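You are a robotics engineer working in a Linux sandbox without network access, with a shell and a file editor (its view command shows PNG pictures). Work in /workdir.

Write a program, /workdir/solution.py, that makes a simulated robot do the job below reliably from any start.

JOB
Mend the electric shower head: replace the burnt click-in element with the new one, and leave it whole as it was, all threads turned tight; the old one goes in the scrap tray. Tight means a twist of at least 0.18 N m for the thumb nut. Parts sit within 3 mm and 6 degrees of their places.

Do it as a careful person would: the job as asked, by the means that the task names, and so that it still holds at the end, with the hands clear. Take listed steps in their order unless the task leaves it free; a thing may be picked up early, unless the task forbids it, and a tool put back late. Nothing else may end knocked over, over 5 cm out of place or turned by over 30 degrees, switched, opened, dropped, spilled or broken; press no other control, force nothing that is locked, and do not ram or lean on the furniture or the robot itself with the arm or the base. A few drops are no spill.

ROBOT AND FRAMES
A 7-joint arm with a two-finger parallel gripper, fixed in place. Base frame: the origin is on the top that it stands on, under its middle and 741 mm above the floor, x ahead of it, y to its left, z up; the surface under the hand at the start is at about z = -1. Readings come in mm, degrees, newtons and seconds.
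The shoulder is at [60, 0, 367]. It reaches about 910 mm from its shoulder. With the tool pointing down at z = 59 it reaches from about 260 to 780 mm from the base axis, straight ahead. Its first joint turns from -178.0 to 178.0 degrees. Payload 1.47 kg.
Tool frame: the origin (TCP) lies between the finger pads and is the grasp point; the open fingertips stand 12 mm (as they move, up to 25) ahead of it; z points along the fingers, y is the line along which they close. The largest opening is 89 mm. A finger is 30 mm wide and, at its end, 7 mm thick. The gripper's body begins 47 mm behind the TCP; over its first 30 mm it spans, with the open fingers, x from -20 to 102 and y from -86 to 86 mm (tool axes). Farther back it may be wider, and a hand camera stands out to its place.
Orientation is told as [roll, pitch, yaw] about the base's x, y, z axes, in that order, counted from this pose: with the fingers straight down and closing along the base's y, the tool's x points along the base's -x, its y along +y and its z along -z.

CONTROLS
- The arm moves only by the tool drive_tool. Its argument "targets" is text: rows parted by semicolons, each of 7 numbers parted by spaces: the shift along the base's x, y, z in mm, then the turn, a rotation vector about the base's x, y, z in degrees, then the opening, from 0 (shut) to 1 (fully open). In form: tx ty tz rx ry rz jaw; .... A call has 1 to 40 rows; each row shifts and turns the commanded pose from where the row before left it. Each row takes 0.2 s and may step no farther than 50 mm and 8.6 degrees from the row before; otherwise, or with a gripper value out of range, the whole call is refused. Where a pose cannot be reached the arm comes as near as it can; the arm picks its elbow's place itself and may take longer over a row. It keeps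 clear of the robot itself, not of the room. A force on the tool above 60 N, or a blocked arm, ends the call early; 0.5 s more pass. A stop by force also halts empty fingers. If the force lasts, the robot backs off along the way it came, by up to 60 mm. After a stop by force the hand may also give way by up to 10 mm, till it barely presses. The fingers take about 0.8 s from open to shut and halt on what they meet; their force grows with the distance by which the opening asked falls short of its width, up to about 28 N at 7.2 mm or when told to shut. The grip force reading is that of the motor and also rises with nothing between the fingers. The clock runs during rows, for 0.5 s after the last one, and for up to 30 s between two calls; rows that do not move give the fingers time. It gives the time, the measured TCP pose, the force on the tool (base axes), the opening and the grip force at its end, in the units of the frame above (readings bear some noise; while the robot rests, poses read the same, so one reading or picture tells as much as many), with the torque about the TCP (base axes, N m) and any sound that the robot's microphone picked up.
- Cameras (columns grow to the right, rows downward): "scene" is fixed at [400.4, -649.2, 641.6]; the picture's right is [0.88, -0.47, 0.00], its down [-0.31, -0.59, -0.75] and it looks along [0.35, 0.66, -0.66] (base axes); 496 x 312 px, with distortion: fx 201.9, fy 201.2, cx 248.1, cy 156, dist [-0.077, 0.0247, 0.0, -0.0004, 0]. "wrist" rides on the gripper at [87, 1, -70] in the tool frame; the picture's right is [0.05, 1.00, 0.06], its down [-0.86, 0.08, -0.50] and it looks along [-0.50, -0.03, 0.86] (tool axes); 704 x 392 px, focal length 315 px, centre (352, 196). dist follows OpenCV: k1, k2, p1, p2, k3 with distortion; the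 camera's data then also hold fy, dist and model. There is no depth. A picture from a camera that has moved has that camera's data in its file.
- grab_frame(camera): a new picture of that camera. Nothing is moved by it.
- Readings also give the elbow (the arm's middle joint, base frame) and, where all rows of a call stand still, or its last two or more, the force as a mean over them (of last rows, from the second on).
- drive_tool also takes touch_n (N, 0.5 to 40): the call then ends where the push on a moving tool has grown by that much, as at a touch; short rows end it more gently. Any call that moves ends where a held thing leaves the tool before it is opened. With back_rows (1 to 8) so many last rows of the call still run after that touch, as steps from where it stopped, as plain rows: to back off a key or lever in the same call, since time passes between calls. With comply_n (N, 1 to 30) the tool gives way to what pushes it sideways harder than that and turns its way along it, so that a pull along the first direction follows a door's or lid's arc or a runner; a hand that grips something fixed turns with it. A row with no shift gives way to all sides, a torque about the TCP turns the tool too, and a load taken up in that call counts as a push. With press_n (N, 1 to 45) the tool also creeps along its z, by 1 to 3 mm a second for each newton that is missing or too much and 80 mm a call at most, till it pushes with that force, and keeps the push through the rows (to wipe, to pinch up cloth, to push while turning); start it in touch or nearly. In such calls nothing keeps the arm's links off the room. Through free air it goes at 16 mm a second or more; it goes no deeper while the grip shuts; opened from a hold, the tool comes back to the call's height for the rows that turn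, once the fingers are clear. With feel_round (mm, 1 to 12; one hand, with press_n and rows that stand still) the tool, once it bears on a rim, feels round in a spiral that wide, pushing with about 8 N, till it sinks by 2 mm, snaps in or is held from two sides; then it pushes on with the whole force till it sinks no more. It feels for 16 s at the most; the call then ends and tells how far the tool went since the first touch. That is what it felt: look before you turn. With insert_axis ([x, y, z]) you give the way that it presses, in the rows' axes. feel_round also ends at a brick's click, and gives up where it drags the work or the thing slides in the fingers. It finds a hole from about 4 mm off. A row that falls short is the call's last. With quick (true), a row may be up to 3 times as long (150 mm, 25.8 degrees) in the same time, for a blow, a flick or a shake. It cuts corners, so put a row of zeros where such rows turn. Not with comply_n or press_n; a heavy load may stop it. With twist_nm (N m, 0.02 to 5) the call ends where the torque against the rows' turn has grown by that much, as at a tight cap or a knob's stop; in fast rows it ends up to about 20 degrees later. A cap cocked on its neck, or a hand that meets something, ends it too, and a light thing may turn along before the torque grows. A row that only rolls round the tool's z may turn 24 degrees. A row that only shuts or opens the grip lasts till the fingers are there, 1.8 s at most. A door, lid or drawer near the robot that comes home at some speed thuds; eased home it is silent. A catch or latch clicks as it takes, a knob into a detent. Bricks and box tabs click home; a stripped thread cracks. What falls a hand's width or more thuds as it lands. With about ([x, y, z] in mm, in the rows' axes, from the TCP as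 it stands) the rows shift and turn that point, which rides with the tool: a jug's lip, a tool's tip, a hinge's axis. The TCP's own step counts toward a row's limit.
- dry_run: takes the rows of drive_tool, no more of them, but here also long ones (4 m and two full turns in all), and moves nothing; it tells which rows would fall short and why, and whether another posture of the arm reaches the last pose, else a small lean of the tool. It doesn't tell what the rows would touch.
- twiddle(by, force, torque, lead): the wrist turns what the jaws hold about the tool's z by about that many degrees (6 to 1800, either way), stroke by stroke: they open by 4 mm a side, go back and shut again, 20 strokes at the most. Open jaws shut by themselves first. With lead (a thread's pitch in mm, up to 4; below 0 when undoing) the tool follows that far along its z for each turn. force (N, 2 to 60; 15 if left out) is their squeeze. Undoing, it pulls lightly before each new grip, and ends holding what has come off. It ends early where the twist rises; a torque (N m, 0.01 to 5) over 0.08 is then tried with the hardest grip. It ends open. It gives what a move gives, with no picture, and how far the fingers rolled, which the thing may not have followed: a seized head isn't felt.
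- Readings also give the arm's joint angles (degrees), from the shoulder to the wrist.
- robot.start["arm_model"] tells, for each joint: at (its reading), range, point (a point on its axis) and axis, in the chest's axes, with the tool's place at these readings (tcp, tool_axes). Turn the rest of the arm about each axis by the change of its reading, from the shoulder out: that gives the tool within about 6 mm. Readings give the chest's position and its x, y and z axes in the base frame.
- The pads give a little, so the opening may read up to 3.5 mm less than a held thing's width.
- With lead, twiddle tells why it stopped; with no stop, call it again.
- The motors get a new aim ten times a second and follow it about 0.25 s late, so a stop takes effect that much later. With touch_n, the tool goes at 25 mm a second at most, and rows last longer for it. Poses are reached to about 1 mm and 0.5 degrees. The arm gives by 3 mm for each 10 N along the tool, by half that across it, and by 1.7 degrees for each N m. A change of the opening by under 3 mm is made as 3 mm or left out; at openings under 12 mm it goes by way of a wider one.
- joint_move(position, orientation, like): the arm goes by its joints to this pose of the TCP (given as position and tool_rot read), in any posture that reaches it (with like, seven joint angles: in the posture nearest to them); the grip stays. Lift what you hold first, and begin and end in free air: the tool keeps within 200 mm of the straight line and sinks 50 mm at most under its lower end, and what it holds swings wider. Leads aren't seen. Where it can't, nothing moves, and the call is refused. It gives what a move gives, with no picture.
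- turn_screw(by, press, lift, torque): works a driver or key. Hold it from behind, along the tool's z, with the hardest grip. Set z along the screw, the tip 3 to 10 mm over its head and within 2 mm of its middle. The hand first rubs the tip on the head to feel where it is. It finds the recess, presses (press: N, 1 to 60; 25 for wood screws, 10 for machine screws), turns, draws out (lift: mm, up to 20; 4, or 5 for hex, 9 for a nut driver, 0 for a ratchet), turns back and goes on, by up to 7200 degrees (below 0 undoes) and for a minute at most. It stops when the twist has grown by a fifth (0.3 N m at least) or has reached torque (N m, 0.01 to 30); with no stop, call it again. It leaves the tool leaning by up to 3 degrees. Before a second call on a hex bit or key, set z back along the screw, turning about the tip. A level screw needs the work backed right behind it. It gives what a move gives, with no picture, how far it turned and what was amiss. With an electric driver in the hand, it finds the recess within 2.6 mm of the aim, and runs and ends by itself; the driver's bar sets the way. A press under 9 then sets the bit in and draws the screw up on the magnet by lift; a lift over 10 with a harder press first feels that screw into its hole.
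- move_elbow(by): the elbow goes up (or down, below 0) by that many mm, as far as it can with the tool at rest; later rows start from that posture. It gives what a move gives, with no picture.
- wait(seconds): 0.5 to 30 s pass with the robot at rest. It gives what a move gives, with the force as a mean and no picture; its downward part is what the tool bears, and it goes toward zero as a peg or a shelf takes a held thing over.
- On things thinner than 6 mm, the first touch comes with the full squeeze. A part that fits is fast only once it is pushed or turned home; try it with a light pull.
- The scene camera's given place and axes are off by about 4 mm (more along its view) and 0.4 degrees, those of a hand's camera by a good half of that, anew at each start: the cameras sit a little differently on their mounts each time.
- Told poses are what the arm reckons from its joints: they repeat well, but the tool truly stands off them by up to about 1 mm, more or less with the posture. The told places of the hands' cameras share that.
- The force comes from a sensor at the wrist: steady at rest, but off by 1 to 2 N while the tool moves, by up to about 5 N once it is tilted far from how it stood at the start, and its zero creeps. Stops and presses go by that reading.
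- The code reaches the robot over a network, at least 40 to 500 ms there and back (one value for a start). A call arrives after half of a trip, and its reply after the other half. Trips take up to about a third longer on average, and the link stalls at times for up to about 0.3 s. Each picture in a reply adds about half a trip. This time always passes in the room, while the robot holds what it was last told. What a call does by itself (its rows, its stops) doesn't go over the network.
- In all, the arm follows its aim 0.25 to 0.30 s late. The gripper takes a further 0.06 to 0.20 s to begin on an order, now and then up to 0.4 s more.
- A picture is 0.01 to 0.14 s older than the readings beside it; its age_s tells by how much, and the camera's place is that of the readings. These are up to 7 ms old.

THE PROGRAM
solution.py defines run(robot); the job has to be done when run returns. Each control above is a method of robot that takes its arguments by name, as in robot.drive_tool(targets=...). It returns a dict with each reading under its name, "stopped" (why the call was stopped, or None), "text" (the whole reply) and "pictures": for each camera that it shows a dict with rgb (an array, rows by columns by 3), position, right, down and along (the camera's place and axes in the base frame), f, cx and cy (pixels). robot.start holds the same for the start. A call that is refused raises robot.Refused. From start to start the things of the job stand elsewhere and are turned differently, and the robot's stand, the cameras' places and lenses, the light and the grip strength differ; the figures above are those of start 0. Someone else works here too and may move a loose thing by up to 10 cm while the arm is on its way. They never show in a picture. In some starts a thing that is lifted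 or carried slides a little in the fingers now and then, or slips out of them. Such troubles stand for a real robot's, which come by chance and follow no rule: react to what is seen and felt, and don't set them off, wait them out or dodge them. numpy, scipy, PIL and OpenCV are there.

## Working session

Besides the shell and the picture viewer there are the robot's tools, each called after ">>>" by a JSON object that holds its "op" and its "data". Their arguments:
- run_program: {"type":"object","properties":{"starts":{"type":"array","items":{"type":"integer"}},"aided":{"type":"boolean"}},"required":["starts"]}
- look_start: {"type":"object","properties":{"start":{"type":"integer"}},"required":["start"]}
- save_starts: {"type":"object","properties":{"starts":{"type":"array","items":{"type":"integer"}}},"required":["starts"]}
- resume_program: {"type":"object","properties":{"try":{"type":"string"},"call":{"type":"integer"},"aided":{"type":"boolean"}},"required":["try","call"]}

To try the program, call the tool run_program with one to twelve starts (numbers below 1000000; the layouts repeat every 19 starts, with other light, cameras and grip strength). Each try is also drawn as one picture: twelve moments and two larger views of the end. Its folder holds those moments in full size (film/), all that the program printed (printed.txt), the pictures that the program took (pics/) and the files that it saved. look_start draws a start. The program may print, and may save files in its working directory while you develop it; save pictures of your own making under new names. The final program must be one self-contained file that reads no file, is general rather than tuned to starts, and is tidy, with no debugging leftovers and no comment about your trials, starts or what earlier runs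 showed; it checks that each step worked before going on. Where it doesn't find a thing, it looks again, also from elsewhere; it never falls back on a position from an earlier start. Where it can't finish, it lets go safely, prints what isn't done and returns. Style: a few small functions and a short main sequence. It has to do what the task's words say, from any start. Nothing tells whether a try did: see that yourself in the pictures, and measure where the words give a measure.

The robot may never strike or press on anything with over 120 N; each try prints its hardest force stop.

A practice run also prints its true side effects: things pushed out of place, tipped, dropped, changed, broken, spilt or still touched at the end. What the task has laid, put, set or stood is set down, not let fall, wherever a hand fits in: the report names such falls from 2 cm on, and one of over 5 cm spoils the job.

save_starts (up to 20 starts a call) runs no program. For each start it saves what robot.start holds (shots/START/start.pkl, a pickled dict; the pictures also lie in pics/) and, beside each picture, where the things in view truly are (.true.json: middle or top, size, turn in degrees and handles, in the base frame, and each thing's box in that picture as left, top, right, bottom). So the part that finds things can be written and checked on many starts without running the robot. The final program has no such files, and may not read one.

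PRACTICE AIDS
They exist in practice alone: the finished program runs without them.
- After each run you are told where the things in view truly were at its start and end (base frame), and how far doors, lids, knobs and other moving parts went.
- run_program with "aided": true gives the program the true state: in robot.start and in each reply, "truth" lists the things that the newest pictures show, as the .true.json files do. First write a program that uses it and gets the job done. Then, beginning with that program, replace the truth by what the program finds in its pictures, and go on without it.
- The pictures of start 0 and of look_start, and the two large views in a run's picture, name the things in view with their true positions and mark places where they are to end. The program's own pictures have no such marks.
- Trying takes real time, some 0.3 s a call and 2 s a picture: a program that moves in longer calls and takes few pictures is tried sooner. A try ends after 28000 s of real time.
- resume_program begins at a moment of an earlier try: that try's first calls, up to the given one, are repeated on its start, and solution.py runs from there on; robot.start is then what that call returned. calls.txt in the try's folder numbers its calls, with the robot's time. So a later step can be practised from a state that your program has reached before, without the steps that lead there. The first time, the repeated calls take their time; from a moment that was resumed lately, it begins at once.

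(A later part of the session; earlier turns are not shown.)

```bash
cd /workdir && cat dev/view.py dev/head.py dev/bench.py
```

```text
# ---------------------------------------------------------------- pictures

class View:
    """A picture of the hand camera, with the camera's place corrected by `mount`."""

    def __init__(self, picture, tool, opening, mount=np.zeros(6)):
        self.picture = picture
        self.log = np.log(np.asarray(picture["rgb"], np.float32) + 12)
        self.f, self.centre = picture["f"], np.array([picture["cx"], picture["cy"]])
        self.remount(mount)
        self.clear = np.ones(self.log.shape[:2], np.float32)
        for low, high in finger_boxes(opening):
            self.hide(tool[0] + box_corners(np.subtract(low, 1), np.add(high, 1)) @ tool[1].T)

    def remount(self, mount):
        told = np.column_stack([self.picture[k] for k in ("right", "down", "along")])
        self.eye = np.array(self.picture["position"]) + told @ mount[:3]
        self.axes = told @ turn(mount[3:6])

    def pixels(self, points):
        local = (points - self.eye) @ self.axes
        return self.centre + self.f * local[..., :2] / np.maximum(local[..., 2:], 1.0)

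    def points(self, pixels, z):
        flat = (np.asarray(pixels, float) - self.centre) / self.f
        rays = np.concatenate([flat, np.ones_like(flat[..., :1])], -1) @ self.axes.T
        return self.eye + rays * (z - self.eye[2]) / np.minimum(rays[..., 2:], -1e-3)

    def hide(self, corners):
        """Leaves a convex thing out of the picture."""
        if ((corners - self.eye) @ self.axes[:, 2]).max() > 5:
            cv2.fillConvexPoly(self.clear, cv2.convexHull(np.clip(self.pixels(corners), -30000, 30000).astype(np.int32)), 0)

    def sample(self, image, points):
        pixels = self.pixels(points).astype(np.float32)
        count = pixels[..., 0].size
        grid = np.resize(pixels, (count // 1024 + 1, 1024, 2))
        values = cv2.remap(image, grid, None, cv2.INTER_LINEAR).reshape(-1, *image.shape[2:])
        return values[:count].reshape(*pixels.shape[:-1], *image.shape[2:])

    def colours(self, points):
        """Log colours at these points; NaN where they are out of sight."""
        seen = self.sample(self.clear, points) > 0.99
        return np.where(seen[..., None], self.sample(self.log, points), np.nan)

    def dots(self, size):
        """Pixels of the small dark spots of about that width (pixels)."""
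        grey, sigma = self.log.mean(2), max(0.35 * size, 0.9)
        dark = blur(grey, 2 * sigma) - blur(grey, sigma)
        peak = (dark == ndimage.maximum_filter(dark, 5)) & (dark > 0.03)
        y, x = np.add(np.nonzero(peak[1:-1, 1:-1]), 1)
        xx = dark[y, x + 1] + dark[y, x - 1] - 2 * dark[y, x]
        yy = dark[y + 1, x] + dark[y - 1, x] - 2 * dark[y, x]
        xy = (dark[y + 1, x + 1] + dark[y - 1, x - 1] - dark[y + 1, x - 1] - dark[y - 1, x + 1]) / 4
        is_round = xx * yy - xy ** 2 > 0.17 * (xx + yy) ** 2
        x, y, xx, yy = x[is_round], y[is_round], xx[is_round], yy[is_round]
        return np.column_stack([x - (dark[y, x + 1] - dark[y, x - 1]) / (2 * xx),
                                y - (dark[y + 1, x] - dark[y - 1, x]) / (2 * yy)])


def finger_boxes(opening):
    """Boxes (low corner, high corner) round the two fingers and their links, in the tool frame."""
    half, tip = opening / 2, tip_length(opening)
    boxes = [((-15, half, tip - 12), (15, half + 7, tip)),
             ((-16, half, tip - 42), (16, half + 12, tip - 12)),
             ((-17, half + 1, -50), (17, half + 30, tip - 42)),
             ((-20, half + 8, -77), (20, half + 42, -47))]
    return boxes + [((a[0], -b[1], a[2]), (b[0], -a[1], b[2])) for a, b in boxes]


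def box_corners(low, high):
    return np.array(list(product(*zip(low, high))), float)


def blur(image, sigma):
    return cv2.GaussianBlur(image, (0, 0), sigma)


def tint(log):
    """Red over green and green over blue: the colour without its brightness."""
    return log[..., :2] - log[..., 1:]


def plane(centre, reach, step):
    """A level square of points round `centre`, indexed by x and then y."""
    span = np.arange(-reach, reach + step / 2, step)
    return centre + np.stack(np.meshgrid(span, span, [0.0], indexing="ij"), -1)[:, :, 0]


# ---------------------------------------------------------------- the shower head

# Sizes are nominal and get multiplied by the measured scale; heights count from the top of the plate's knob.
NUT_ANGLES, NUT_RADIUS = (-90, 30, 150), 89.7
SPRAY_HOLES = np.vstack([radius * level(np.arange(count) * 360 / count) + z * UP for count, radius, z in
                         ((30, 43.63, -19.16), (24, 33.96, -16.89), (18, 24.27, -14.61), (6, 8.7, 0.0))])


def spot_head(view):
    """Rough (centre, yaw, scale) from the rings of spray holes and the dark nuts round them, or None."""
    grid = plane(view.points(view.centre, 115.0), 500, 1.0)
    spots = view.points(hole_spots(view, grid[500, 500]), 115.0) - grid[0, 0]
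    dots = np.histogram2d(spots[:, 0], spots[:, 1], [np.arange(1002) - 0.5] * 2)[0].astype(np.float32)
    radius = np.linalg.norm(plane(np.zeros(3), 70, 1.0), axis=-1)
    best = (0, None, None)
    for scale in np.arange(0.9, 1.24, 0.025):
        rings = np.cos(np.pi * (radius / scale - 24.27) / 4.84) * (abs(radius / scale - 33.96) < 14.5)
        votes = cv2.filter2D(dots, -1, rings)
        best = max(best, (votes.max(), grid.reshape(-1, 3)[votes.argmax()], scale), key=lambda b: b[0])
    votes, centre, scale = best
    LOG("spot_head", votes)
    if votes < 33:
        return None
    yaws = np.arange(120.0)
    nuts = centre + scale * NUT_RADIUS * level(yaws[:, None] + NUT_ANGLES)
    grey = view.colours(nuts[:, :, None, None] + plane(np.zeros(3), 9, 3.0)).max(-1).reshape(120, -1)
    grey = np.where(np.isnan(grey), np.nanmedian(grey), grey)
    return centre + 17 * UP, yaws[grey.mean(1).argmin()], scale


def spray_holes(centre, yaw, scale):
    return centre + scale * SPRAY_HOLES @ turn(yaw * UP).T


def hole_spots(view, centre):
    return view.dots(3 * view.f / np.linalg.norm(view.eye - centre))


def vote_shift(view, spots, holes, reach):
    """(votes, level shift) that lays the most holes on dark spots."""
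    shifts = (view.points(spots[None], holes[:, None, 2:]) - holes[:, None]).reshape(-1, 3)
    edges = np.arange(-reach, reach + 0.1, 0.5)
    votes = blur(np.histogram2d(shifts[:, 0], shifts[:, 1], [edges, edges])[0], 1.2) * 9
    i, j = np.unravel_index(votes.argmax(), votes.shape)
    return votes[i, j], np.array([edges[i] + 0.25, edges[j] + 0.25, 0.0])


def pair_holes(view, spots, holes, within):
    gaps, nearest = cKDTree(spots).query(view.pixels(holes))
    return gaps < within, spots[nearest[gaps < within]]


def fit_head(views, centre, yaw, scale):
    """Fits the plate's pose and scale and the camera's mounting error to the spray holes in all views."""
    spots = [hole_spots(view, centre) for view in views]
    pairs = []
    for view, seen in zip(views, spots):
        guesses = [spray_holes(centre, yaw + a, scale * k) for a in np.arange(-4, 4.1) for k in np.arange(0.9, 1.1, 0.015)]
        (_, shift), holes = max(((vote_shift(view, seen, holes, 30), holes) for holes in guesses), key=lambda g: g[0][0])
        pairs.append(pair_holes(view, seen, holes + shift, 2.5))

    def misses(q):
        out = [q[5:8] / 10, q[8:] / 1.0]
        for view, (used, pixels) in zip(views, pairs):
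            view.remount(q[5:])
            out.append((view.pixels(spray_holes(q[:3], q[3], q[4])[used]) - pixels).ravel())
        return np.concatenate(out)

    q = np.r_[centre, yaw, scale, np.zeros(6)]
    for _ in range(3):
        q = optimize.least_squares(misses, q, loss="soft_l1", f_scale=0.4, x_scale="jac").x
        spread = misses(q).std()
        pairs = [pair_holes(view, seen, spray_holes(q[:3], q[3], q[4]), 1.5) for view, seen in zip(views, spots)]
    LOG("fit_head", q, [int(used.sum()) for used, _ in pairs], spread)
    if spread > 0.6 or sum(used.sum() > 35 for used, _ in pairs) < len(views) - 1:
        return None
    return q[:3], q[3], q[4], q[5:]


def pipe_yaw(view, white, centre, yaw, scale):
    """Of the plate's three like yaws, the one whose y axis runs along the white water pipe."""
    def unlike_plate(trial):
        pipe = centre + scale * (np.outer([72, 76, 80, 112, 116, 120], level(trial + 90)) - 76 * UP)
        return np.nanmean(np.linalg.norm(tint(view.colours(pipe)) - white, axis=-1))
    return wrap(min((yaw, yaw + 120, yaw + 240), key=unlike_plate))


class Head:
    """The shower head's frame: the origin is the top of the plate's knob, y runs along the pipe."""

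    def __init__(self, centre, yaw, scale, white=None):
        self.centre, self.yaw, self.scale, self.white = centre, yaw, scale, white
        self.axes = turn(yaw * UP)

    def point(self, x=0.0, y=0.0, z=0.0):
        return self.centre + self.scale * self.axes @ [x, y, z]


def measure_head(hand, centre, yaw, scale):
    """Views the plate from all round, which also calibrates the camera. None if it is not the plate."""
    views = []
    for distance, pitch, twist, aside in ((300, 26, 0, 0), (170, 0, 0, 95), (170, 0, 0, -95), (165, -15, 0, 0),
                                          (140, 0, 100, 0), (140, 0, -100, 0)):
        place, axes = hand.viewpoint(centre, distance, pitch, twist)
        hand.go(at(place + aside * axes[:, 1], max(place[2], centre[2] + 55)), axes)
        views.append(hand.view("cal"))
    fit = fit_head(views, centre, yaw, scale)
    if fit is None:
        return None
    centre, yaw, scale, hand.mount = fit
    white = np.nanmedian(tint(views[0].colours(centre + 13 * scale * level(np.arange(0, 360, 10)))), 0)
    return Head(centre, pipe_yaw(views[0], white, centre, yaw, scale), scale, white)


def find_head(hand):
    """Looks round from high up, with the hand kept near the robot, till the head is seen."""
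    first = heading(hand.place - SHOULDER)
    for pitch, side in product((28, 42, 18), (-1, -2, 0, -3, 1, -4, 2)):
        around = SHOULDER + 410 * level(first + np.copysign(24, first) * side)
        pose = at(around, 410), hand.viewpoint(around, 0, pitch)[1]
        if abs(hand.joints[6]) > 60 and hand.place[2] > 280:
            hand.jump(*pose)
        else:
            hand.go(at(hand.aim, max(hand.aim[2], 340)))
            hand.go(*pose)
        rough = spot_head(hand.view("search"))
        if rough is not None:
            hand.go(*hand.overhead(rough[0], 340))
            rough = spot_head(hand.view("confirm"))
        head = None if rough is None else measure_head(hand, *rough)
        if head:
            return head
    raise Trouble("the shower head was not found")


# ---------------------------------------------------------------- the bench

# Places to look down on, in the head's axes; the first four show all of the bench that is needed.
STATIONS = ((-230, 90), (-130, -230), (130, -230), (230, 90), (0, -130), (130, 0), (-130, 0), (380, -100), (-380, -100))
FRONT_EDGE, WALL = -385, 380
ROBOT_STAND = (np.array([0.0, 44.0, 0.0]), np.eye(3), [140, 176, 118], 16)


def ramp(value, zero, one):
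    return np.clip((value - zero) / (one - zero), 0, 1)


def gaps(points, solid):
    """Distances to a solid: (middle, axes, half sizes, rounding) of an upright box with rounded sides."""
    middle, axes, half, rounding = solid
    out = np.maximum(abs((points - middle) @ axes) - half, 0)
    return np.hypot(np.maximum(np.hypot(out[..., 0], out[..., 1]) - rounding, 0), out[..., 2])


class Bench:
    """The bench top round the head: its colour, its bare places and what stands on it."""

    def __init__(self, head):
        self.head, self.parts = head, set()
        self.top = head.point(z=-108.5)[2] - 24
        self.fixture = self.fixture_solids(head.scale)

    def point(self, x, y, z=0.0):
        return at(self.head.centre, self.top) + self.head.axes @ [x, y, z]

    def local(self, points):
        return (points - self.point(0, 0)) @ self.head.axes

    def fixture_solids(self, s):
        """The head with its ears, pipe and base plate, and the slotted block beside it."""
        axes, height = self.head.axes, self.head.centre[2] - self.top
        ears = [(self.head.point(*(70 * level(a) - 36 * UP)), axes @ turn(a * UP), [19 * s, 0, 26 * s], 15 * s) for a in NUT_ANGLES]
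        return ears + [(self.point(0, 30), axes, [60, 90, 18], 15), (self.point(220, 50), axes, np.multiply([29, 24, 15], s), 0),
                       (self.point(0, 95), axes, [30, 45, 70 * s], 0), (self.point(0, 0), axes, [0, 0, height], 18 * s),
                       (self.point(0, 0), axes, [0, 0, height - 20 * s], 62 * s), ROBOT_STAND]

    def survey(self, hand):
        """Learns the top's colour, where it is bare, and where the leaflet's slope begins."""
        views = []
        for station in STATIONS[:4]:
            hand.go(*hand.overhead(self.point(*station), 430), FULL_OPENING)
            views.append(hand.view("survey"))
        flat = plane(np.zeros(3), 600, 5.0)
        self.grid = self.point(0, 0) + flat @ self.head.axes.T
        colours = np.array([view.colours(self.grid) for view in views])
        front = (abs(flat[..., 0]) < 200) & (abs(flat[..., 1] + 250) < 100)
        self.wood = np.nanmedian(tint(colours[:, front]), (0, 1)) - self.head.white
        bare = (self.likeness(colours, "wood") > 0.5).any(0) & (flat[..., 1] > FRONT_EDGE)
        paper = ndimage.binary_opening(~bare & (flat[..., 1] > 135), np.ones((1, 9))) | (flat[..., 1] > WALL - 50)
        self.slope_foot = flat[:, 0, 0], ndimage.minimum_filter(flat[0, paper.argmax(1), 1], 7) - 5
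        self.room = 5.0 * ndimage.distance_transform_edt(ndimage.median_filter(bare, 5))
        return views

    def covers(self, points):
        x, y, _ = np.moveaxis(self.local(points), -1, 0)
        return (y > FRONT_EDGE) & (y < np.interp(x, *self.slope_foot) + 15) & (np.hypot(points[..., 0], points[..., 1]) > 150)

    def likeness(self, log, colour):
        """How much each log colour looks like the named one, from 0 to 1."""
        tints = tint(log) - self.head.white
        red, yellow, woody = tints[..., 0], tints[..., 1], tints @ self.wood / (self.wood @ self.wood)
        usual = abs(red - self.wood[0]) < 0.1
        redder, lighter = (value - (np.median(value[usual]) if usual.any() else np.nan) for value in (red, log[..., 0]))
        return {"wood": ramp(woody, 0.4, 0.7) * ramp(redder, 0.3, 0.1),
                "red": ramp(redder, 0.06, 0.19),
                "green": ramp(red, 0.0, -0.3) * ramp(yellow, -0.2, 0.0),
                "blue": ramp(yellow, -0.05, -0.3),
                "dark": ramp(woody + 0.8 * lighter, 0.35, 0.05) * ramp(redder, 0.25, 0.1),
                "pale": ramp(woody, 0.8, 0.5) * ramp(abs(red), 0.4, 0.25) * ramp(yellow, -0.35, -0.2)}[colour].astype(np.float32)

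    def loose_solids(self, but):
        return [solid for part in self.parts - {but} for solid in part.solids]

    def hide_others(self, view, part):
        """Leaves out of the picture the known things that could be taken for this part."""
        for middle, axes, half, rounding in self.loose_solids(part) + self.fixture[:-1] * (part.colour in ("dark", "pale")):
            corners = box_corners(np.negative(half), half)[:, None] + rounding * level(np.arange(0, 360, 30))
            view.hide(np.maximum(middle + corners.reshape(-1, 3) @ axes.T, [-np.inf, -np.inf, self.top]))
        return view

    def clearance(self, points, but=None):
        """Distances from these points to the nearest thing that stands on the bench or behind it."""
        x, y, z = np.moveaxis(self.local(points), -1, 0)
        slope = np.maximum(0.34 * z - 0.94 * (y - np.interp(x, *self.slope_foot)), z - 300)
        return np.min([slope, WALL - y] + [gaps(points, solid) for solid in self.fixture + self.loose_solids(but)], 0)
```

```bash
cd /workdir && cat dev/parts.py dev/dbg.py dev/build.sh; cat tmp/seg.sh tmp/sum.sh tmp/story.sh
```

```text
# ---------------------------------------------------------------- loose parts

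def rod(radius, low, high, upper_radius=None):
    circle = level(np.arange(0, 360, 15))
    return np.vstack([radius * circle + low * UP, (upper_radius or radius) * circle + high * UP])


def plate_ear(angle):
    return np.array([[x, side * y, z] for x, y in ((54, 22), (96, 11), (103, 5)) for side in (-1, 1) for z in (0, 4)]) @ turn(angle * UP).T


ELEMENT = [rod(7, 0, 7), rod(14, 7, 11), rod(11.6, 11, 39), rod(11.6, 39, 42), rod(4, 42, 50)]
PLATE = [*map(plate_ear, NUT_ANGLES), rod(61, 0, 8), rod(61, 8, 21, 47), rod(17, 21, 40)]
TRAY = [np.array([[a * x, b * y, z] for x, y, z in ((54, 45, 0), (57, 47, 29)) for a in (-1, 1) for b in (-1, 1)])]
# Colour; convex pieces; tilts at which it can rest; width and height of its grip; height of the fingertips when it stands;
# height of its foot in the head; depth of its fit.
KINDS = {"thumb nut": ("dark", [rod(7.2, 0, 8), rod(12.4, 8, 20.4)], (0, 57, 90, 180), 25, 14.2, 6, -35.3, 9),
         "spray plate": ("pale", PLATE, (0,), 34, 33, 29, -40, 14),
         "restrictor": ("red", [rod(4, 0, 10), rod(15, 10, 18)], (0, 42.3, 90, 180), 30, 14, 11.5, -38.3, 9),
         "strainer": ("green", [rod(40, 0, 3), rod(17.5, 3, 12)], (0,), 36, 8, 5, -41, 12),
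         "chamber": ("pale", [rod(27, 0, 59), rod(11, 59, 70)], (0, 90), 54, 38, 43, -99.8, 56),
         "spacer": ("blue", [rod(19, 0, 10)], (0, 90), 38, 5, 2.2, -56.8, 9),
         "burnt element": ("dark", ELEMENT, (0, 94.5), 23.2, 26.5, 29, -98.8, 8),
         "new element": ("red", ELEMENT, (0, 94.5), 23.2, 26.5, 17, -98.8, 8),
         "scrap tray": ("red", TRAY, (0,), 0, 0, 0, 0, 0)}


class Part:
    """A loose thing: its shape about its middle, its seat in the head, and where it was last known to be."""

    def __init__(self, name, head, offset=(0.0, 0.0)):
        scale = 1.0 if name == "scrap tray" else head.scale
        self.name, self.colour, pieces, self.tilts, *sizes = name, *KINDS[name]
        self.width, waist, tips, foot, self.depth = np.multiply(scale, sizes)
        points = scale * np.vstack(pieces)
        self.half, self.radius = points[:, 2].max() / 2, np.hypot(points[:, 0], points[:, 1]).max()
        self.points, self.pieces = points - self.half * UP, [scale * piece - self.half * UP for piece in pieces]
        self.shares = (0.6, 1, 0.2, 1, 1) if name == "new element" else [1] * len(pieces)  # of its colour in each piece
        self.waist, self.grip_height = waist - self.half, tips - self.half + tip_length(self.width)
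        self.seat, self.below = head.point(*offset, foot) + self.half * UP, 0.0
        self.note(self.seat, head.axes)

    def note(self, middle, frame):
        self.middle, self.frame, self.yaw = middle, frame, heading(frame[:, 1]) - 90
        self.tilt = min(self.tilts, key=lambda tilt: abs(np.cos(np.radians(tilt)) - frame[2, 2]))
        self.solids = [drum(middle + piece @ frame.T, self.below) for piece in self.pieces]
        if self.name == "scrap tray":
            self.solids = [(middle, frame, [52, 42, self.half], 10)]

    def at_rest(self, place, tilt, yaw):
        """Its (middle, frame) when it rests on that place."""
        frame = turn(yaw * UP) @ turn([0, tilt, 0])
        return place + (self.below - (self.points @ frame[2]).min()) * UP, frame

    def drops(self, tilt):
        """The gaps over the bench at which it may be let go without tipping over."""
        return (0, 3, 6) if tilt or self.radius > 3 * self.half else (0,)

    def yaws(self, place, tilt):
        """The yaws that look different at this tilt."""
        if tilt:
            return easy_yaw(place) + np.arange(0, 360 if tilt < 180 else 1, 12)
        return self.yaw + np.array({"spray plate": range(-60, 60, 6), "scrap tray": range(0, 180, 9)}.get(self.name, [0]))


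def drum(points, below):
    """The upright cylinder round these points and what hangs under them, as a solid."""
    low, high = points.min(0) - below * UP, points.max(0)
    return (low + high) / 2, np.eye(3), (high - low) / 2 * UP, apart(points.T, (low + high) / 2).max()


def silhouette(part, middle, frame, eye, size, cell):
    """The part as it looks from `eye` against the level plane through its middle, and a window round it."""
    image = np.zeros((6 * size + 3,) * 2, np.float32)
    eye_height = (eye - middle) @ frame[:, 2]
    for piece, share in sorted(zip(part.pieces, part.shares), key=lambda p: -abs(p[0][:, 2].mean() - eye_height)):
        rays = middle + piece @ frame.T - eye
        flat = eye - middle + rays * (middle[2] - eye[2]) / rays[:, 2:]
        corners = np.round((3 * flat[:, 1::-1] / cell + 3 * size + 1) * 16).astype(np.int32)
        cv2.fillConvexPoly(image, cv2.convexHull(np.ascontiguousarray(corners)), share, shift=4)
    shape = blur(cv2.resize(image, None, fx=1 / 3, fy=1 / 3, interpolation=cv2.INTER_AREA), 0.7)
    return shape, (ndimage.distance_transform_edt(shape < 0.1) * cell < 6).astype(np.float32)


def match(bench, part, views, middle, frames, reach, cell):
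    """For each frame the (score, middle, frame) at which the part's outline best covers its colour in the views."""
    size = int((part.radius + 1.6 * part.half + 8) / cell)
    grid = plane(middle, (round(reach / cell) + size) * cell, cell)
    maps = [bench.likeness(view.colours(grid), part.colour) * bench.covers(grid) for view in views]
    maps = [(np.nan_to_num(like), np.where(np.isnan(like), 0.25, 1).astype(np.float32)) for like in maps]
    places, fits = grid[size:-size, size:-size].reshape(-1, 3), []
    vacant = bench.clearance(places, part) > 5 if reach > 20 else 1
    for frame in frames:
        common = total = 0
        for view, (like, seen) in zip(views, maps):
            shape, window = silhouette(part, middle, frame, view.eye, size, cell)
            common = common + cv2.matchTemplate(like, shape, cv2.TM_CCORR)
            total = total + cv2.matchTemplate(like ** 2, window, cv2.TM_CCORR) + cv2.matchTemplate(seen, shape ** 2, cv2.TM_CCORR)
        score = (2 * common / total).ravel() * vacant
        fits.append((score.max(), places[score.argmax()], frame))
    return sorted(fits, key=lambda fit: -fit[0])


def sight(bench, part, views, near, reach, tilts=None):
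    """The best (score, middle, frame) of the part at rest within `reach` of a place."""
    fits, cell = [], max(part.radius, 20) / 40
    for tilt in tilts or part.tilts:
        middles, frames = zip(*(part.at_rest(at(near, bench.top), tilt, yaw) for yaw in part.yaws(near, tilt)))
        for _, middle, frame in match(bench, part, views, middles[0], frames, reach, 2.5 * cell)[:4]:
            turned = [turn(yaw * UP) @ frame for yaw in (np.arange(-5, 5.1) if len(frames) > 1 else [0])]
            fits.append(match(bench, part, views, middle, turned, 8 * cell, min(cell, 1.0))[0])
    FITS(part, fits, views)
    return max(fits, key=lambda fit: fit[0])


def look_at(hand, bench, part, target, earlier=()):
    """A picture of that place, from as near as the things round it allow, and from another side than the earlier ones."""
    def cost(further, pitch, twist):
        place, axes = hand.viewpoint(target, distance + further, pitch, twist)
        ray = unit(place + axes @ hand.eye - target)
        hidden = ramp(bench.clearance(target + np.outer(range(50, 200, 15), ray), part).min(), 28, 0)
        alike = sum(ramp(ray @ unit(view.eye - target), 0.4, 1) for view in earlier)
        return further / 70 + strain(place, axes) + abs(twist) / 100 + abs(pitch - 10) / 30 + 5 * hidden + 10 * alike, place, axes

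    distance = 130 + 1.9 * part.radius
    options = product((0, 50, 100, 170, 260), (-25, -8, 10, 26, 40, 55), (0, -50, 50, -100, 100))
    for total, place, axes in sorted((cost(*option) for option in options), key=lambda c: c[0]):
        if total < np.inf and min(room_at(bench, place, axes, FULL_OPENING, load=hand.load())) > 20:
            travel(hand, bench, place, axes)
            break
    return bench.hide_others(hand.view("look " + part.name), part)


def guesses(hand, bench, part):
    """Places where the part may be: where it was last known, then whatever looks like it from high up."""
    last = at(part.middle, bench.top)
    yield part.at_rest(last, part.tilt, part.yaw)[0]
    for station in [last] + sorted((bench.point(*station) for station in STATIONS), key=lambda place: apart(place, last)):
        travel(hand, bench, *hand.overhead(station, 430))
        view = bench.hide_others(hand.view("wide " + part.name), part)
        score, middle, _ = sight(bench, part, [view], station, 300)
        LOG("wide", part.name, score, middle)
        if score > 0.5:
            yield middle


def examine(hand, bench, part, near):
    """(score, middle, frame, view) of the part near this place. If it is not as it was left, it takes two views to tell."""
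    view = look_at(hand, bench, part, near)
    score, middle, frame = sight(bench, part, [view], near, 8, [part.tilt])
    if score < 0.8 or np.linalg.norm(middle - part.middle) > 3:
        score, middle, frame = sight(bench, part, [view], near, 130)
        LOG("rough", score, middle)
        if score > 0.45:
            view = view if apart(middle, near) < 25 else look_at(hand, bench, part, middle)
            score, middle, frame = sight(bench, part, [view, look_at(hand, bench, part, middle, [view])], middle, 14)
    SEEN(part, score, middle, frame)
    return score, middle, frame, view


def locate(hand, bench, part):
    """Finds how the part rests on the bench, and returns a view of it."""
    fits = []
    for near in guesses(hand, bench, part):
        fits.append(examine(hand, bench, part, near))
        if fits[-1][0] > 0.75:
            break
    score, middle, frame, view = max(fits, key=lambda fit: fit[0])
    if score < 0.6:
        raise NotFound(f"the {part.name} was not found")
    part.note(middle, frame)
    return view

import pickle, sys, time as _time
np.set_printoptions(suppress=True,precision=2,linewidth=170)
sys.stdout=open('log.txt','w',1)
def LOG(*a): print(*[round(float(v),2) if isinstance(v,(float,np.floating)) else v for v in a])
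NPIC=[0]; LAST=[None]; UNTIL=None
def MOVED(h,rows,o):
    r=h.now; q=to_polar(h.place,h.axes); st=r['stopped'] or ''
    for k,v in (('force on the tool changed','TOUCH'),('torque grew','TWIST'),('it sank','SANK')):
        if k in st: st=v+st[14:17]
    print('  m t',r['time'],'n',len(rows),','.join('%s=%s'%(k[:5],v) for k,v in o.items()),'p',*r['position'],'d',*(h.place-h.aim).round(1),'tw %.0f ln %.0f'%(q[3],np.hypot(*q[4:])),'F',*r['wrist_force'],'Tz',r['wrist_torque'][2],'w',r['width'],'j',*map(round,r['joint angles']),st[:200] or (r['text'][r['text'].index('out of reach'):][:130].replace(chr(10),' ') if 'out of reach' in r['text'] else ''),r.get('heard',''))
def SAVE(h,r,tag,mount=None):
    p=dict(r['pictures']['wrist']); p['tool']=(h.place,h.axes); p['width']=h.width; p['truth']=LAST[0]=r.get('truth'); p['mount']=np.zeros(6) if mount is None else mount; p['hold']=h.hold if h.held else None
    NPIC[0]+=1
    pickle.dump(p,open('v%03d_%s.pkl'%(NPIC[0],tag.replace(' ','_')),'wb'))
def TRUE(part,near):
    ts=[t for t in LAST[0] or [] if part.name.split()[0] in t['name'] and 'centre' in t]
    return min(ts,key=lambda t:apart(t['centre'],near)) if ts else None
def SEEN(part,score,middle,frame):
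    t=TRUE(part,middle)
    print('SEEN',NPIC[0],part.name,'%.2f'%score,middle,'tilt %.0f way %.0f'%(np.degrees(np.arccos(np.clip(frame[2,2],-1,1))),heading(frame[:,2])),'from last %.1f'%apart(middle,part.middle),*(('err',middle-t['centre'],'yaw',t['yaw'],'tilt',t['tilt']) if t else ()))
def SHOT(h,tag,part):
    h.view(tag+' '+part.name); m=h.place+h.axes@h.hold[0] if h.held else part.seat if tag in('seated','tight','snug') else part.middle; t=TRUE(part,m)
    print('SHOT',NPIC[0],tag,part.name,*(('true-thought',t['centre']-m,'yaw',t['yaw'],'tilt',t['tilt']) if t else ()))
def FITS(part,fits,views):
    if len(views)>1:
        d={}
        for s,m,f in fits: t=round(np.degrees(np.arccos(np.clip(f[2,2],-1,1)))); d[t]=max(d.get(t,0),round(float(s),3))
        print('fits',d)
def KEEP(H,h): pickle.dump((H.centre,H.yaw,H.scale,h.mount),open('head.pkl','wb')); print('HEAD',H.centre,H.yaw,H.scale)
def STEP(name,h):
    print('STEP',name,h.now['time'])
    if name==UNTIL: raise KeyError('until')
def safely(f):
    def g(robot):
        try: f(robot)
        except Exception:
            import traceback; traceback.print_exc(file=sys.stdout)
    return g
#!/bin/sh
# build.sh [UNTIL]
cd /workdir/dev; (cat hand.py view.py head.py bench.py parts.py plan.py dbg.py; [ -n "$1" ] && echo "UNTIL='$1'"; cat job.py) > ../solution.py; python -m py_compile ../solution.py; python -m pyflakes ../solution.py 2>/dev/null; wc -l ../solution.py
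#!/bin/bash
# seg.sh RUN START from to [cut]
sed -n "/$3/,/$4/p" /workdir/runs/$1_start$2/log.txt | sed -E 's/^  m t //; s/ ln 0//; s/ j( -?[0-9]+){7}//; s/chest pos.*//' | cut -c1-${5:-200}
#!/bin/bash
# sum.sh RUN regex [cut]
for d in $(ls -d /workdir/runs/$1_start* | sort -V); do echo "== ${d##*_}"; grep -E "$2" $d/log.txt | cut -c1-${3:-150}; done
#!/bin/bash
# story.sh RUN_startK : compact story
awk '/^fits/{f=$0; next} /^SEEN/{ if(f!=""){print f, $0; f=""}; next} /^(STEP|Trying|TROUBLE|Trace|[A-Za-z]*Error|[A-Za-z_.]*(Trouble|NotFound|Missed)|wide|set down|SHOT.*parked)/{print}' /workdir/runs/$1/log.txt | sed 's/thumb nut/nut/; s/new element/el/; s/  */ /g; s/from last/fl/; s/true-thought//; s/SHOT //; s/parked //' | awk '/^set down/{printf "%s ",$0; next} /^wide/{printf "w%s ",$3; next} {print}' | cut -c1-${2:-170}
```

```bash
cd /workdir && for k in 1 15; do echo == $k; tmp/seg.sh 037 $k "STEP click" "STEP back" 170 | tail -32; done
```

```text
== 1
617.9 n 10 touch=4 p 397.1 102.6 35.3 d 0.2 0.1 0.5 tw -30 F -0.3 0.2 0.2 Tz 0.0 w 42.9  
619.2 n 1  p 397.1 102.9 34.9 d 0.2 0.4 0.1 tw -30 F -0.6 -0.1 0.0 Tz -0.01 w 24.4  
620.8 n 5  p 397.1 102.0 80.3 d 0.2 -0.5 0.5 tw -30 F -0.3 0.2 -0.2 Tz -0.01 w 24.4  
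626.4 n 23  p 451.9 292.9 88.3 d -0.4 0.2 0.0 tw -105 F -0.8 0.1 0.2 Tz -0.01 w 24.4  
SHOT 39 over new element true-thought [ 0.12 -0.95  0.88] yaw -156.0 tilt 0
629.1 n 17 touch=2 p 453.0 293.2 77.1 d 0.7 0.4 0.0 tw -105 F -0.6 -0.1 0.3 Tz -0.01 w 24.4 TOUCH 10 
638.0 n 29 press=5,twist=0.05 p 453.4 293.2 77.2 d 0.0 0.0 1.8 tw -66 F -1.2 -0.3 6.1 Tz -0.03 w 24.4  
644.4 n 29 press=5,twist=0.05 p 453.4 293.1 77.2 d 0.0 0.0 1.3 tw -27 F -0.4 0.1 4.3 Tz -0.02 w 24.4  
650.9 n 29 press=5,twist=0.05 p 453.3 293.4 77.2 d 0.0 0.0 1.1 tw 12 F -0.5 0.7 3.8 Tz -0.03 w 24.4  
657.3 n 29 press=5,twist=0.05 p 453.4 293.7 77.1 d 0.0 0.0 1.3 tw 51 F -0.3 0.4 4.2 Tz -0.02 w 24.4  
661.1 n 29 press=5,twist=0.05 p 452.3 291.9 72.4 d 0.0 0.0 0.0 tw 68 F -0.6 -0.3 0.0 Tz -0.01 w 24.4 TWIST 17 
663.2 n 7 press=5 p 452.4 292.1 69.4 d 0.0 0.0 1.4 tw 66 F -2.2 -1.6 5.3 Tz 0.13 w 24.4  snap
664.7 n 29 press=5,twist=0.05 p 452.4 292.1 69.4 d 0.0 0.0 0.0 tw 66 F -0.7 0.2 0.3 Tz -0.02 w 24.4 TWIST 5: 
666.8 n 7 press=5 p 452.4 291.8 69.4 d 0.0 0.0 1.5 tw 64 F -1.5 -2.4 5.6 Tz 0.67 w 24.4  
668.5 n 29 press=5,twist=0.05 p 452.4 291.9 69.4 d 0.0 0.0 0.0 tw 65 F -0.5 0.1 0.8 Tz 0.12 w 24.4 TWIST 6: 
670.6 n 7 press=5 p 452.6 291.3 69.4 d 0.0 0.0 1.5 tw 62 F -1.9 -2.0 5.7 Tz 0.42 w 24.4  
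672.2 n 29 press=5,twist=0.05 p 452.6 291.3 69.4 d 0.0 0.0 0.0 tw 62 F -0.4 0.3 0.7 Tz -0.03 w 24.4 TWIST 6: 
674.3 n 7 press=5 p 452.6 291.0 69.4 d 0.0 0.0 1.5 tw 60 F -1.7 -2.2 5.5 Tz 0.61 w 24.4  
676.0 n 29 press=5,twist=0.05 p 452.6 290.9 69.4 d 0.0 0.0 0.0 tw 61 F -0.5 0.3 0.7 Tz -0.04 w 24.4 TWIST 6: 
678.1 n 7 press=5 p 452.6 290.6 69.5 d 0.0 0.0 1.4 tw 59 F -1.6 -2.0 5.3 Tz 0.57 w 24.4  
679.8 n 29 press=5,twist=0.05 p 452.6 290.6 69.5 d 0.0 0.0 0.0 tw 59 F -0.4 0.4 0.3 Tz -0.03 w 24.4 TWIST 6: 
681.8 n 7 press=5 p 452.5 290.3 69.5 d 0.0 0.0 1.4 tw 57 F -2.2 -2.0 5.3 Tz 0.51 w 24.1  
683.5 n 29 press=5,twist=0.05 p 452.5 290.3 69.5 d 0.0 0.0 0.0 tw 57 F -0.5 0.1 0.2 Tz -0.04 w 24.1 TWIST 6: 
685.5 n 7 press=5 p 452.4 290.5 69.4 d 0.0 0.0 1.4 tw 55 F -1.9 -2.3 5.3 Tz 0.58 w 24.1  
687.2 n 29 press=5,twist=0.05 p 452.4 290.6 69.4 d 0.0 0.0 0.0 tw 56 F -0.8 0.0 0.5 Tz 0.0 w 24.1 TWIST 6: 
689.3 n 7 press=5 p 452.3 290.8 69.4 d 0.0 0.0 1.3 tw 54 F -0.9 -1.5 3.0 Tz 0.64 w 24.1  
690.2 n 1  p 452.1 291.0 69.4 d -0.1 0.4 -0.1 tw 53 F 0.1 -0.8 0.4 Tz 0.71 w 23.8  
691.2 n 1  p 452.2 291.0 69.4 d -0.1 0.6 -0.1 tw 53 F 0.1 0.2 0.3 Tz 0.7 w 23.8  
692.5 n 1  p 452.4 290.1 69.0 d 0.1 -0.3 -0.5 tw 53 F -0.5 0.2 0.1 Tz 0.0 w 39.6  
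693.7 n 3  p 452.1 290.1 114.2 d -0.2 -0.3 -0.3 tw 53 F -0.3 0.3 0.2 Tz 0.01 w 39.6  
SHOT 40 seated new element true-thought [-0.33  0.21  6.89] yaw 14.0 tilt 0
STEP back spacer 693.7
== 15
1157.4 n 17 touch=2 p 505.4 112.8 79.9 d 0.1 -0.3 -0.0 tw -105 F 0.3 0.3 -0.2 Tz -0.01 w 24.3 TOUCH 7: 
1159.1 n 29 press=5,twist=0.05 p 505.4 112.8 79.9 d 0.0 0.0 0.0 tw -105 F 0.1 0.2 0.0 Tz -0.02 w 24.3 TWIST 4: 
1161.3 n 7 press=5 p 505.9 112.9 79.4 d 0.0 0.0 1.4 tw -108 F -1.8 -0.7 4.1 Tz -0.02 w 24.3  
1163.1 n 29 press=5,twist=0.05 p 506.1 113.0 79.5 d 0.0 0.0 0.0 tw -107 F 0.2 -0.3 -0.5 Tz 0.0 w 24.3 TWIST 6: 
1165.3 n 7 press=5 p 505.8 113.1 79.0 d 0.0 0.0 1.3 tw -110 F -1.8 -0.5 3.9 Tz -0.01 w 24.3  
1167.1 n 29 press=5,twist=0.05 p 505.8 113.1 79.0 d 0.0 0.0 0.0 tw -109 F 0.3 0.1 0.0 Tz -0.01 w 24.3 TWIST 6: 
1169.3 n 7 press=5 p 505.6 113.1 74.1 d 0.0 0.0 1.1 tw -112 F -4.0 -1.0 9.6 Tz -0.02 w 24.3  
1171.2 n 29 press=5,twist=0.05 p 505.6 113.2 74.3 d 0.0 0.0 0.0 tw -111 F 0.1 0.1 -0.1 Tz 0.0 w 24.3 TWIST 6: 
1173.4 n 7 press=5 p 505.7 113.3 74.2 d 0.0 0.0 1.5 tw -115 F -1.9 -0.4 4.8 Tz 0.0 w 24.3  
1175.6 n 29 press=5,twist=0.05 p 505.5 113.1 74.3 d 0.0 0.0 0.0 tw -111 F 0.4 0.1 -0.1 Tz 0.0 w 24.3 TWIST 7: 
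1177.8 n 7 press=5 p 505.7 113.3 74.2 d 0.0 0.0 1.5 tw -114 F -1.9 -0.6 4.4 Tz 0.0 w 24.3  
1179.9 n 29 press=5,twist=0.05 p 505.6 113.1 74.3 d 0.0 0.0 0.0 tw -111 F 0.5 0.1 -0.1 Tz -0.01 w 24.3 TWIST 7: 
1182.1 n 7 press=5 p 505.7 113.3 74.2 d 0.0 0.0 1.4 tw -115 F -2.0 -0.7 4.4 Tz -0.01 w 24.3  
1184.2 n 29 press=5,twist=0.05 p 505.6 113.1 74.3 d 0.0 0.0 0.0 tw -111 F 0.1 0.2 -0.2 Tz -0.01 w 24.3 TWIST 7: 
1186.4 n 7 press=5 p 505.6 113.4 74.2 d 0.0 0.0 1.5 tw -115 F -1.6 -1.2 4.7 Tz -0.01 w 24.3  
1188.5 n 29 press=5,twist=0.05 p 505.6 113.2 74.2 d 0.0 0.0 0.0 tw -111 F 0.4 0.3 -0.1 Tz 0.0 w 24.3 TWIST 7: 
1190.8 n 7 press=5 p 505.7 113.4 74.2 d 0.0 0.0 1.5 tw -114 F -1.9 -1.0 4.6 Tz 0.0 w 24.3  
1193.0 n 29 press=5,twist=0.05 p 505.6 113.3 74.2 d 0.0 0.0 0.0 tw -111 F 0.3 0.3 0.2 Tz -0.02 w 24.3 TWIST 7: 
1195.2 n 7 press=5 p 505.7 113.4 74.2 d 0.0 0.0 1.5 tw -114 F -2.0 -1.0 4.6 Tz 0.0 w 24.3  
1197.4 n 29 press=5,twist=0.05 p 505.6 113.2 74.3 d 0.0 0.0 0.0 tw -111 F 0.2 0.2 -0.2 Tz 0.0 w 24.3 TWIST 7: 
1199.6 n 7 press=5 p 505.7 113.4 74.2 d 0.0 0.0 1.5 tw -114 F -2.0 -1.0 4.5 Tz 0.0 w 24.3  
1201.7 n 29 press=5,twist=0.05 p 505.6 113.2 74.2 d 0.0 0.0 0.0 tw -111 F 0.0 -0.1 0.8 Tz 0.0 w 24.3 TWIST 7: 
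1203.9 n 7 press=5 p 505.7 113.4 74.2 d 0.0 0.0 1.5 tw -114 F -1.8 -0.9 4.8 Tz -0.01 w 24.3  
1206.1 n 29 press=5,twist=0.05 p 505.6 113.3 74.2 d 0.0 0.0 0.0 tw -111 F 0.4 -0.4 0.2 Tz -0.01 w 24.3 TWIST 7: 
1208.4 n 7 press=5 p 505.7 113.4 74.1 d 0.0 0.0 1.4 tw -114 F -1.8 -0.9 4.7 Tz -0.01 w 24.3  
1209.4 n 1  p 505.6 113.4 74.2 d 0.2 0.1 -0.3 tw -114 F 0.2 -0.1 0.0 Tz 0.0 w 24.3  
1210.4 n 1  p 505.6 113.4 74.2 d 0.2 0.2 -0.6 tw -114 F -0.1 -0.2 -0.1 Tz -0.01 w 24.3  
1211.5 n 1  p 505.8 113.1 75.6 d 0.4 -0.1 -1.1 tw -114 F -0.1 -0.1 -0.9 Tz -0.01 w 24.3  
1212.9 n 1  p 505.8 113.1 76.0 d 0.4 -0.1 -0.7 tw -114 F 0.2 -0.1 -0.6 Tz -0.01 w 40.5  
1214.3 n 3  p 505.2 113.3 120.5 d -0.2 0.1 -1.2 tw -114 F 0.3 0.1 -0.5 Tz -0.01 w 40.5  
SHOT 62 seated new element true-thought [-0.26 -0.07 10.53] yaw 5.0 tilt 0
STEP back spacer 1214.3
```

```bash
cd /workdir && tmp/seg.sh 037 6 "STEP click" "STEP back" 170 | head -60
```

```text
STEP click 541.6
545.1 n 0 JUMP=1.1/1 p 483.1 -296.6 153.5 d 0.1 0.8 0.3 tw 1 ln 10 F 0.7 -0.2 0.4 Tz 0.0 w 88.4  
547.0 n 2  p 483.1 -298.0 93.3 d 0.1 -0.3 0.2 tw 1 ln 10 F 0.7 -0.4 0.5 Tz 0.0 w 88.4  
SEEN 33 new element 0.96 [ 523.7  -310.8    22.85] tilt 0 way 0 from last 0.5 err [-0.3   0.2  -0.15] yaw 165.0 tilt 0
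grip cost new element 0.53
548.7 n 0 JUMP=0.4/1 p 523.8 -311.0 84.6 d 0.1 -0.2 -0.2 tw 0 F 0.3 -0.2 0.1 Tz 0.0 w 88.4  
550.2 n 1  p 523.6 -310.5 85.3 d -0.1 0.3 0.4 tw -0 F 0.0 -0.3 0.3 Tz 0.01 w 42.8  
SEEN 34 new element 0.95 [ 522.7  -310.8    22.85] tilt 0 way 0 from last 1.0 err [-1.3   0.2  -0.15] yaw 165.0 tilt 0
553.1 n 10 touch=4 p 523.5 -310.8 40.4 d -0.2 0.0 0.5 tw -0 F 0.4 -0.1 0.2 Tz 0.01 w 42.8  
554.9 n 1  p 523.7 -310.9 40.5 d -0.0 -0.1 0.6 tw -0 F 0.1 -0.2 0.2 Tz 0.01 w 24.0  
556.6 n 5  p 523.5 -310.6 85.3 d -0.2 0.2 0.4 tw -0 F 0.0 -0.2 -0.1 Tz 0.0 w 24.0  
562.4 n 25  p 480.2 -89.2 94.4 d 0.9 -0.6 0.5 tw -105 F 0.3 -0.1 0.3 Tz 0.01 w 24.0  
SHOT 35 over new element true-thought [-1.21  0.25  0.25] yaw 82.0 tilt 0
565.2 n 17 touch=2 p 480.0 -88.7 82.8 d 0.6 -0.0 -0.0 tw -105 F 0.3 0.0 0.3 Tz 0.01 w 24.0 TOUCH 10 
573.7 n 29 press=5,twist=0.05 p 481.0 -89.3 82.9 d 0.0 0.0 1.3 tw -66 F 0.3 0.6 4.5 Tz -0.01 w 24.0  
579.7 n 29 press=5,twist=0.05 p 479.5 -88.5 76.4 d 0.0 0.0 0.0 tw -33 F 0.1 -0.2 0.9 Tz 0.01 w 24.0 TWIST 27 
581.8 n 7 press=5 p 479.7 -88.6 76.4 d 0.0 0.0 1.4 tw -36 F -0.8 0.5 3.8 Tz 0.0 w 24.0  
583.8 n 29 press=5,twist=0.05 p 479.5 -88.6 76.4 d 0.0 0.0 0.0 tw -32 F 0.2 0.1 1.2 Tz 0.0 w 24.0 TWIST 7: 
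585.9 n 7 press=5 p 479.7 -88.7 76.4 d 0.0 0.0 1.3 tw -35 F -0.6 0.4 3.7 Tz 0.01 w 24.0  
587.9 n 29 press=5,twist=0.05 p 479.5 -88.6 76.4 d 0.0 0.0 0.0 tw -32 F 0.4 0.0 0.8 Tz 0.0 w 23.6 TWIST 7: 
589.9 n 7 press=5 p 479.8 -88.8 76.3 d 0.0 0.0 1.6 tw -35 F -1.6 1.0 5.8 Tz 0.0 w 23.6  
592.0 n 29 press=5,twist=0.05 p 479.8 -88.8 76.4 d 0.0 0.0 0.0 tw -31 F 0.2 0.2 0.7 Tz 0.01 w 23.6 TWIST 8: 
594.1 n 7 press=5 p 480.0 -88.9 76.3 d 0.0 0.0 1.5 tw -34 F -1.6 0.6 5.6 Tz 0.01 w 23.6  
596.2 n 29 press=5,twist=0.05 p 479.7 -88.9 76.4 d 0.0 0.0 0.0 tw -30 F 0.6 -0.1 0.8 Tz -0.01 w 23.6 TWIST 7: 
598.2 n 7 press=5 p 480.0 -88.9 76.3 d 0.0 0.0 1.5 tw -33 F -1.8 0.0 5.7 Tz 0.0 w 23.6  
600.2 n 29 press=5,twist=0.05 p 479.8 -88.9 76.4 d 0.0 0.0 0.0 tw -30 F 0.2 0.0 0.9 Tz 0.0 w 23.6 TWIST 7: 
602.3 n 7 press=5 p 480.0 -89.0 76.2 d 0.0 0.0 1.5 tw -33 F -1.5 0.7 5.6 Tz 0.0 w 23.6  
604.3 n 29 press=5,twist=0.05 p 479.8 -89.0 76.3 d 0.0 0.0 0.0 tw -30 F 0.1 0.0 0.9 Tz 0.0 w 23.6 TWIST 7: 
606.4 n 7 press=5 p 480.0 -89.1 76.2 d 0.0 0.0 1.5 tw -33 F -1.5 0.6 5.5 Tz 0.01 w 23.6  
608.4 n 29 press=5,twist=0.05 p 479.9 -89.0 76.3 d 0.0 0.0 0.0 tw -29 F 0.2 -0.2 1.0 Tz 0.0 w 24.0 TWIST 7: 
610.5 n 7 press=5 p 480.1 -89.1 76.2 d 0.0 0.0 1.5 tw -32 F -1.8 0.5 5.3 Tz 0.0 w 24.0  
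612.5 n 29 press=5,twist=0.05 p 479.9 -89.1 76.3 d 0.0 0.0 0.0 tw -29 F 0.2 -0.2 1.0 Tz 0.0 w 24.0 TWIST 7: 
614.5 n 7 press=5 p 480.1 -89.2 76.2 d 0.0 0.0 1.5 tw -32 F -2.1 0.3 5.5 Tz 0.0 w 24.0  
616.5 n 29 press=5,twist=0.05 p 479.9 -89.1 76.3 d 0.0 0.0 0.0 tw -28 F 0.2 0.0 0.7 Tz 0.0 w 24.0 TWIST 7: 
618.6 n 7 press=5 p 480.2 -89.3 76.2 d 0.0 0.0 1.5 tw -31 F -1.5 0.2 5.6 Tz 0.0 w 24.0  
620.6 n 29 press=5,twist=0.05 p 480.0 -89.3 76.3 d 0.0 0.0 0.0 tw -27 F -0.2 -0.1 1.0 Tz 0.0 w 24.0 TWIST 7: 
622.7 n 7 press=5 p 480.3 -89.3 76.2 d 0.0 0.0 1.5 tw -31 F -1.7 0.2 5.6 Tz 0.0 w 24.0  
623.6 n 1  p 480.1 -89.4 76.2 d 0.0 -0.2 -0.1 tw -30 F -0.1 -0.3 1.0 Tz 0.0 w 24.0  
624.5 n 1  p 480.2 -89.3 76.3 d 0.2 -0.0 -0.2 tw -30 F -0.1 -0.3 1.0 Tz 0.0 w 24.0  
625.4 n 1  p 480.3 -89.3 78.5 d 0.3 -0.0 -0.3 tw -30 F -0.1 0.0 0.2 Tz 0.0 w 24.0  
626.8 n 4 touch=5 p 479.9 -89.0 85.2 d -0.1 0.3 -0.6 tw -30 F 0.1 -0.4 0.4 Tz 0.0 w 24.0  
628.3 n 4  p 480.0 -89.0 105.1 d -0.0 0.3 -0.7 tw -30 F 0.3 -0.3 0.3 Tz -0.01 w 24.0  
Trying again: the new element did not click in
drop cost new element 2.42
633.5 n 21  p 523.2 -253.5 55.7 d 0.1 -0.9 -0.8 tw -5 F 0.0 -0.4 0.5 Tz 0.0 w 24.0  
636.9 n 16 touch=1.5 p 523.6 -253.1 40.0 d 0.5 -0.3 0.0 tw -5 F 0.0 -0.5 0.6 Tz 0.0 w 24.0 TOUCH 13 
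set down new element -0.5
638.2 n 1  p 522.9 -252.6 40.2 d -0.2 0.2 0.2 tw -5 F 0.1 -0.4 0.6 Tz 0.0 w 39.6  
639.4 n 3  p 522.7 -252.5 85.3 d -0.4 0.3 0.3 tw -5 F -0.4 0.3 0.5 Tz 0.0 w 39.6  
SHOT 36 parked new element true-thought [-1.58  1.09  0.65] yaw 159.0 tilt 0
640.9 n 0 JUMP=0.9/1 p 503.5 -254.3 102.7 d 0.3 0.6 0.4 tw 1 ln 8 F -0.1 -0.3 0.6 Tz -0.01 w 39.6  
642.4 n 1  p 503.6 -255.3 102.5 d 0.5 -0.3 0.3 tw 1 ln 8 F 0.1 -0.5 0.6 Tz -0.01 w 88.4  
SEEN 37 new element 0.95 [ 521.58 -251.84   22.85] tilt 0 way 0 from last 2.4 err [-0.42  0.16 -0.15] yaw 159.0 tilt 0
grip cost new element 0.59
644.3 n 0 JUMP=0.2/1 p 521.8 -251.9 84.8 d 0.2 -0.1 -0.1 tw -30 F -0.1 -0.1 0.4 Tz 0.0 w 88.4  
645.8 n 1  p 521.6 -252.0 84.8 d 0.0 -0.2 -0.1 tw -30 F 0.0 -0.3 0.3 Tz -0.01 w 42.8  
SEEN 38 new element 0.95 [ 521.58 -251.84   22.85] tilt 0 way 0 from last 0.0 err [-0.42  0.16 -0.15] yaw 159.0 tilt 0
648.5 n 9 touch=4 p 522.1 -251.9 40.3 d 0.5 -0.1 0.4 tw -30 F 0.2 -0.6 0.4 Tz -0.01 w 42.8  
649.8 n 1  p 522.0 -251.9 40.4 d 0.4 -0.1 0.5 tw -30 F 0.3 -0.4 0.6 Tz -0.01 w 24.4  
651.5 n 5  p 521.6 -251.8 85.0 d 0.0 0.0 0.1 tw -30 F 0.1 -0.3 0.2 Tz 0.0 w 24.4  
```

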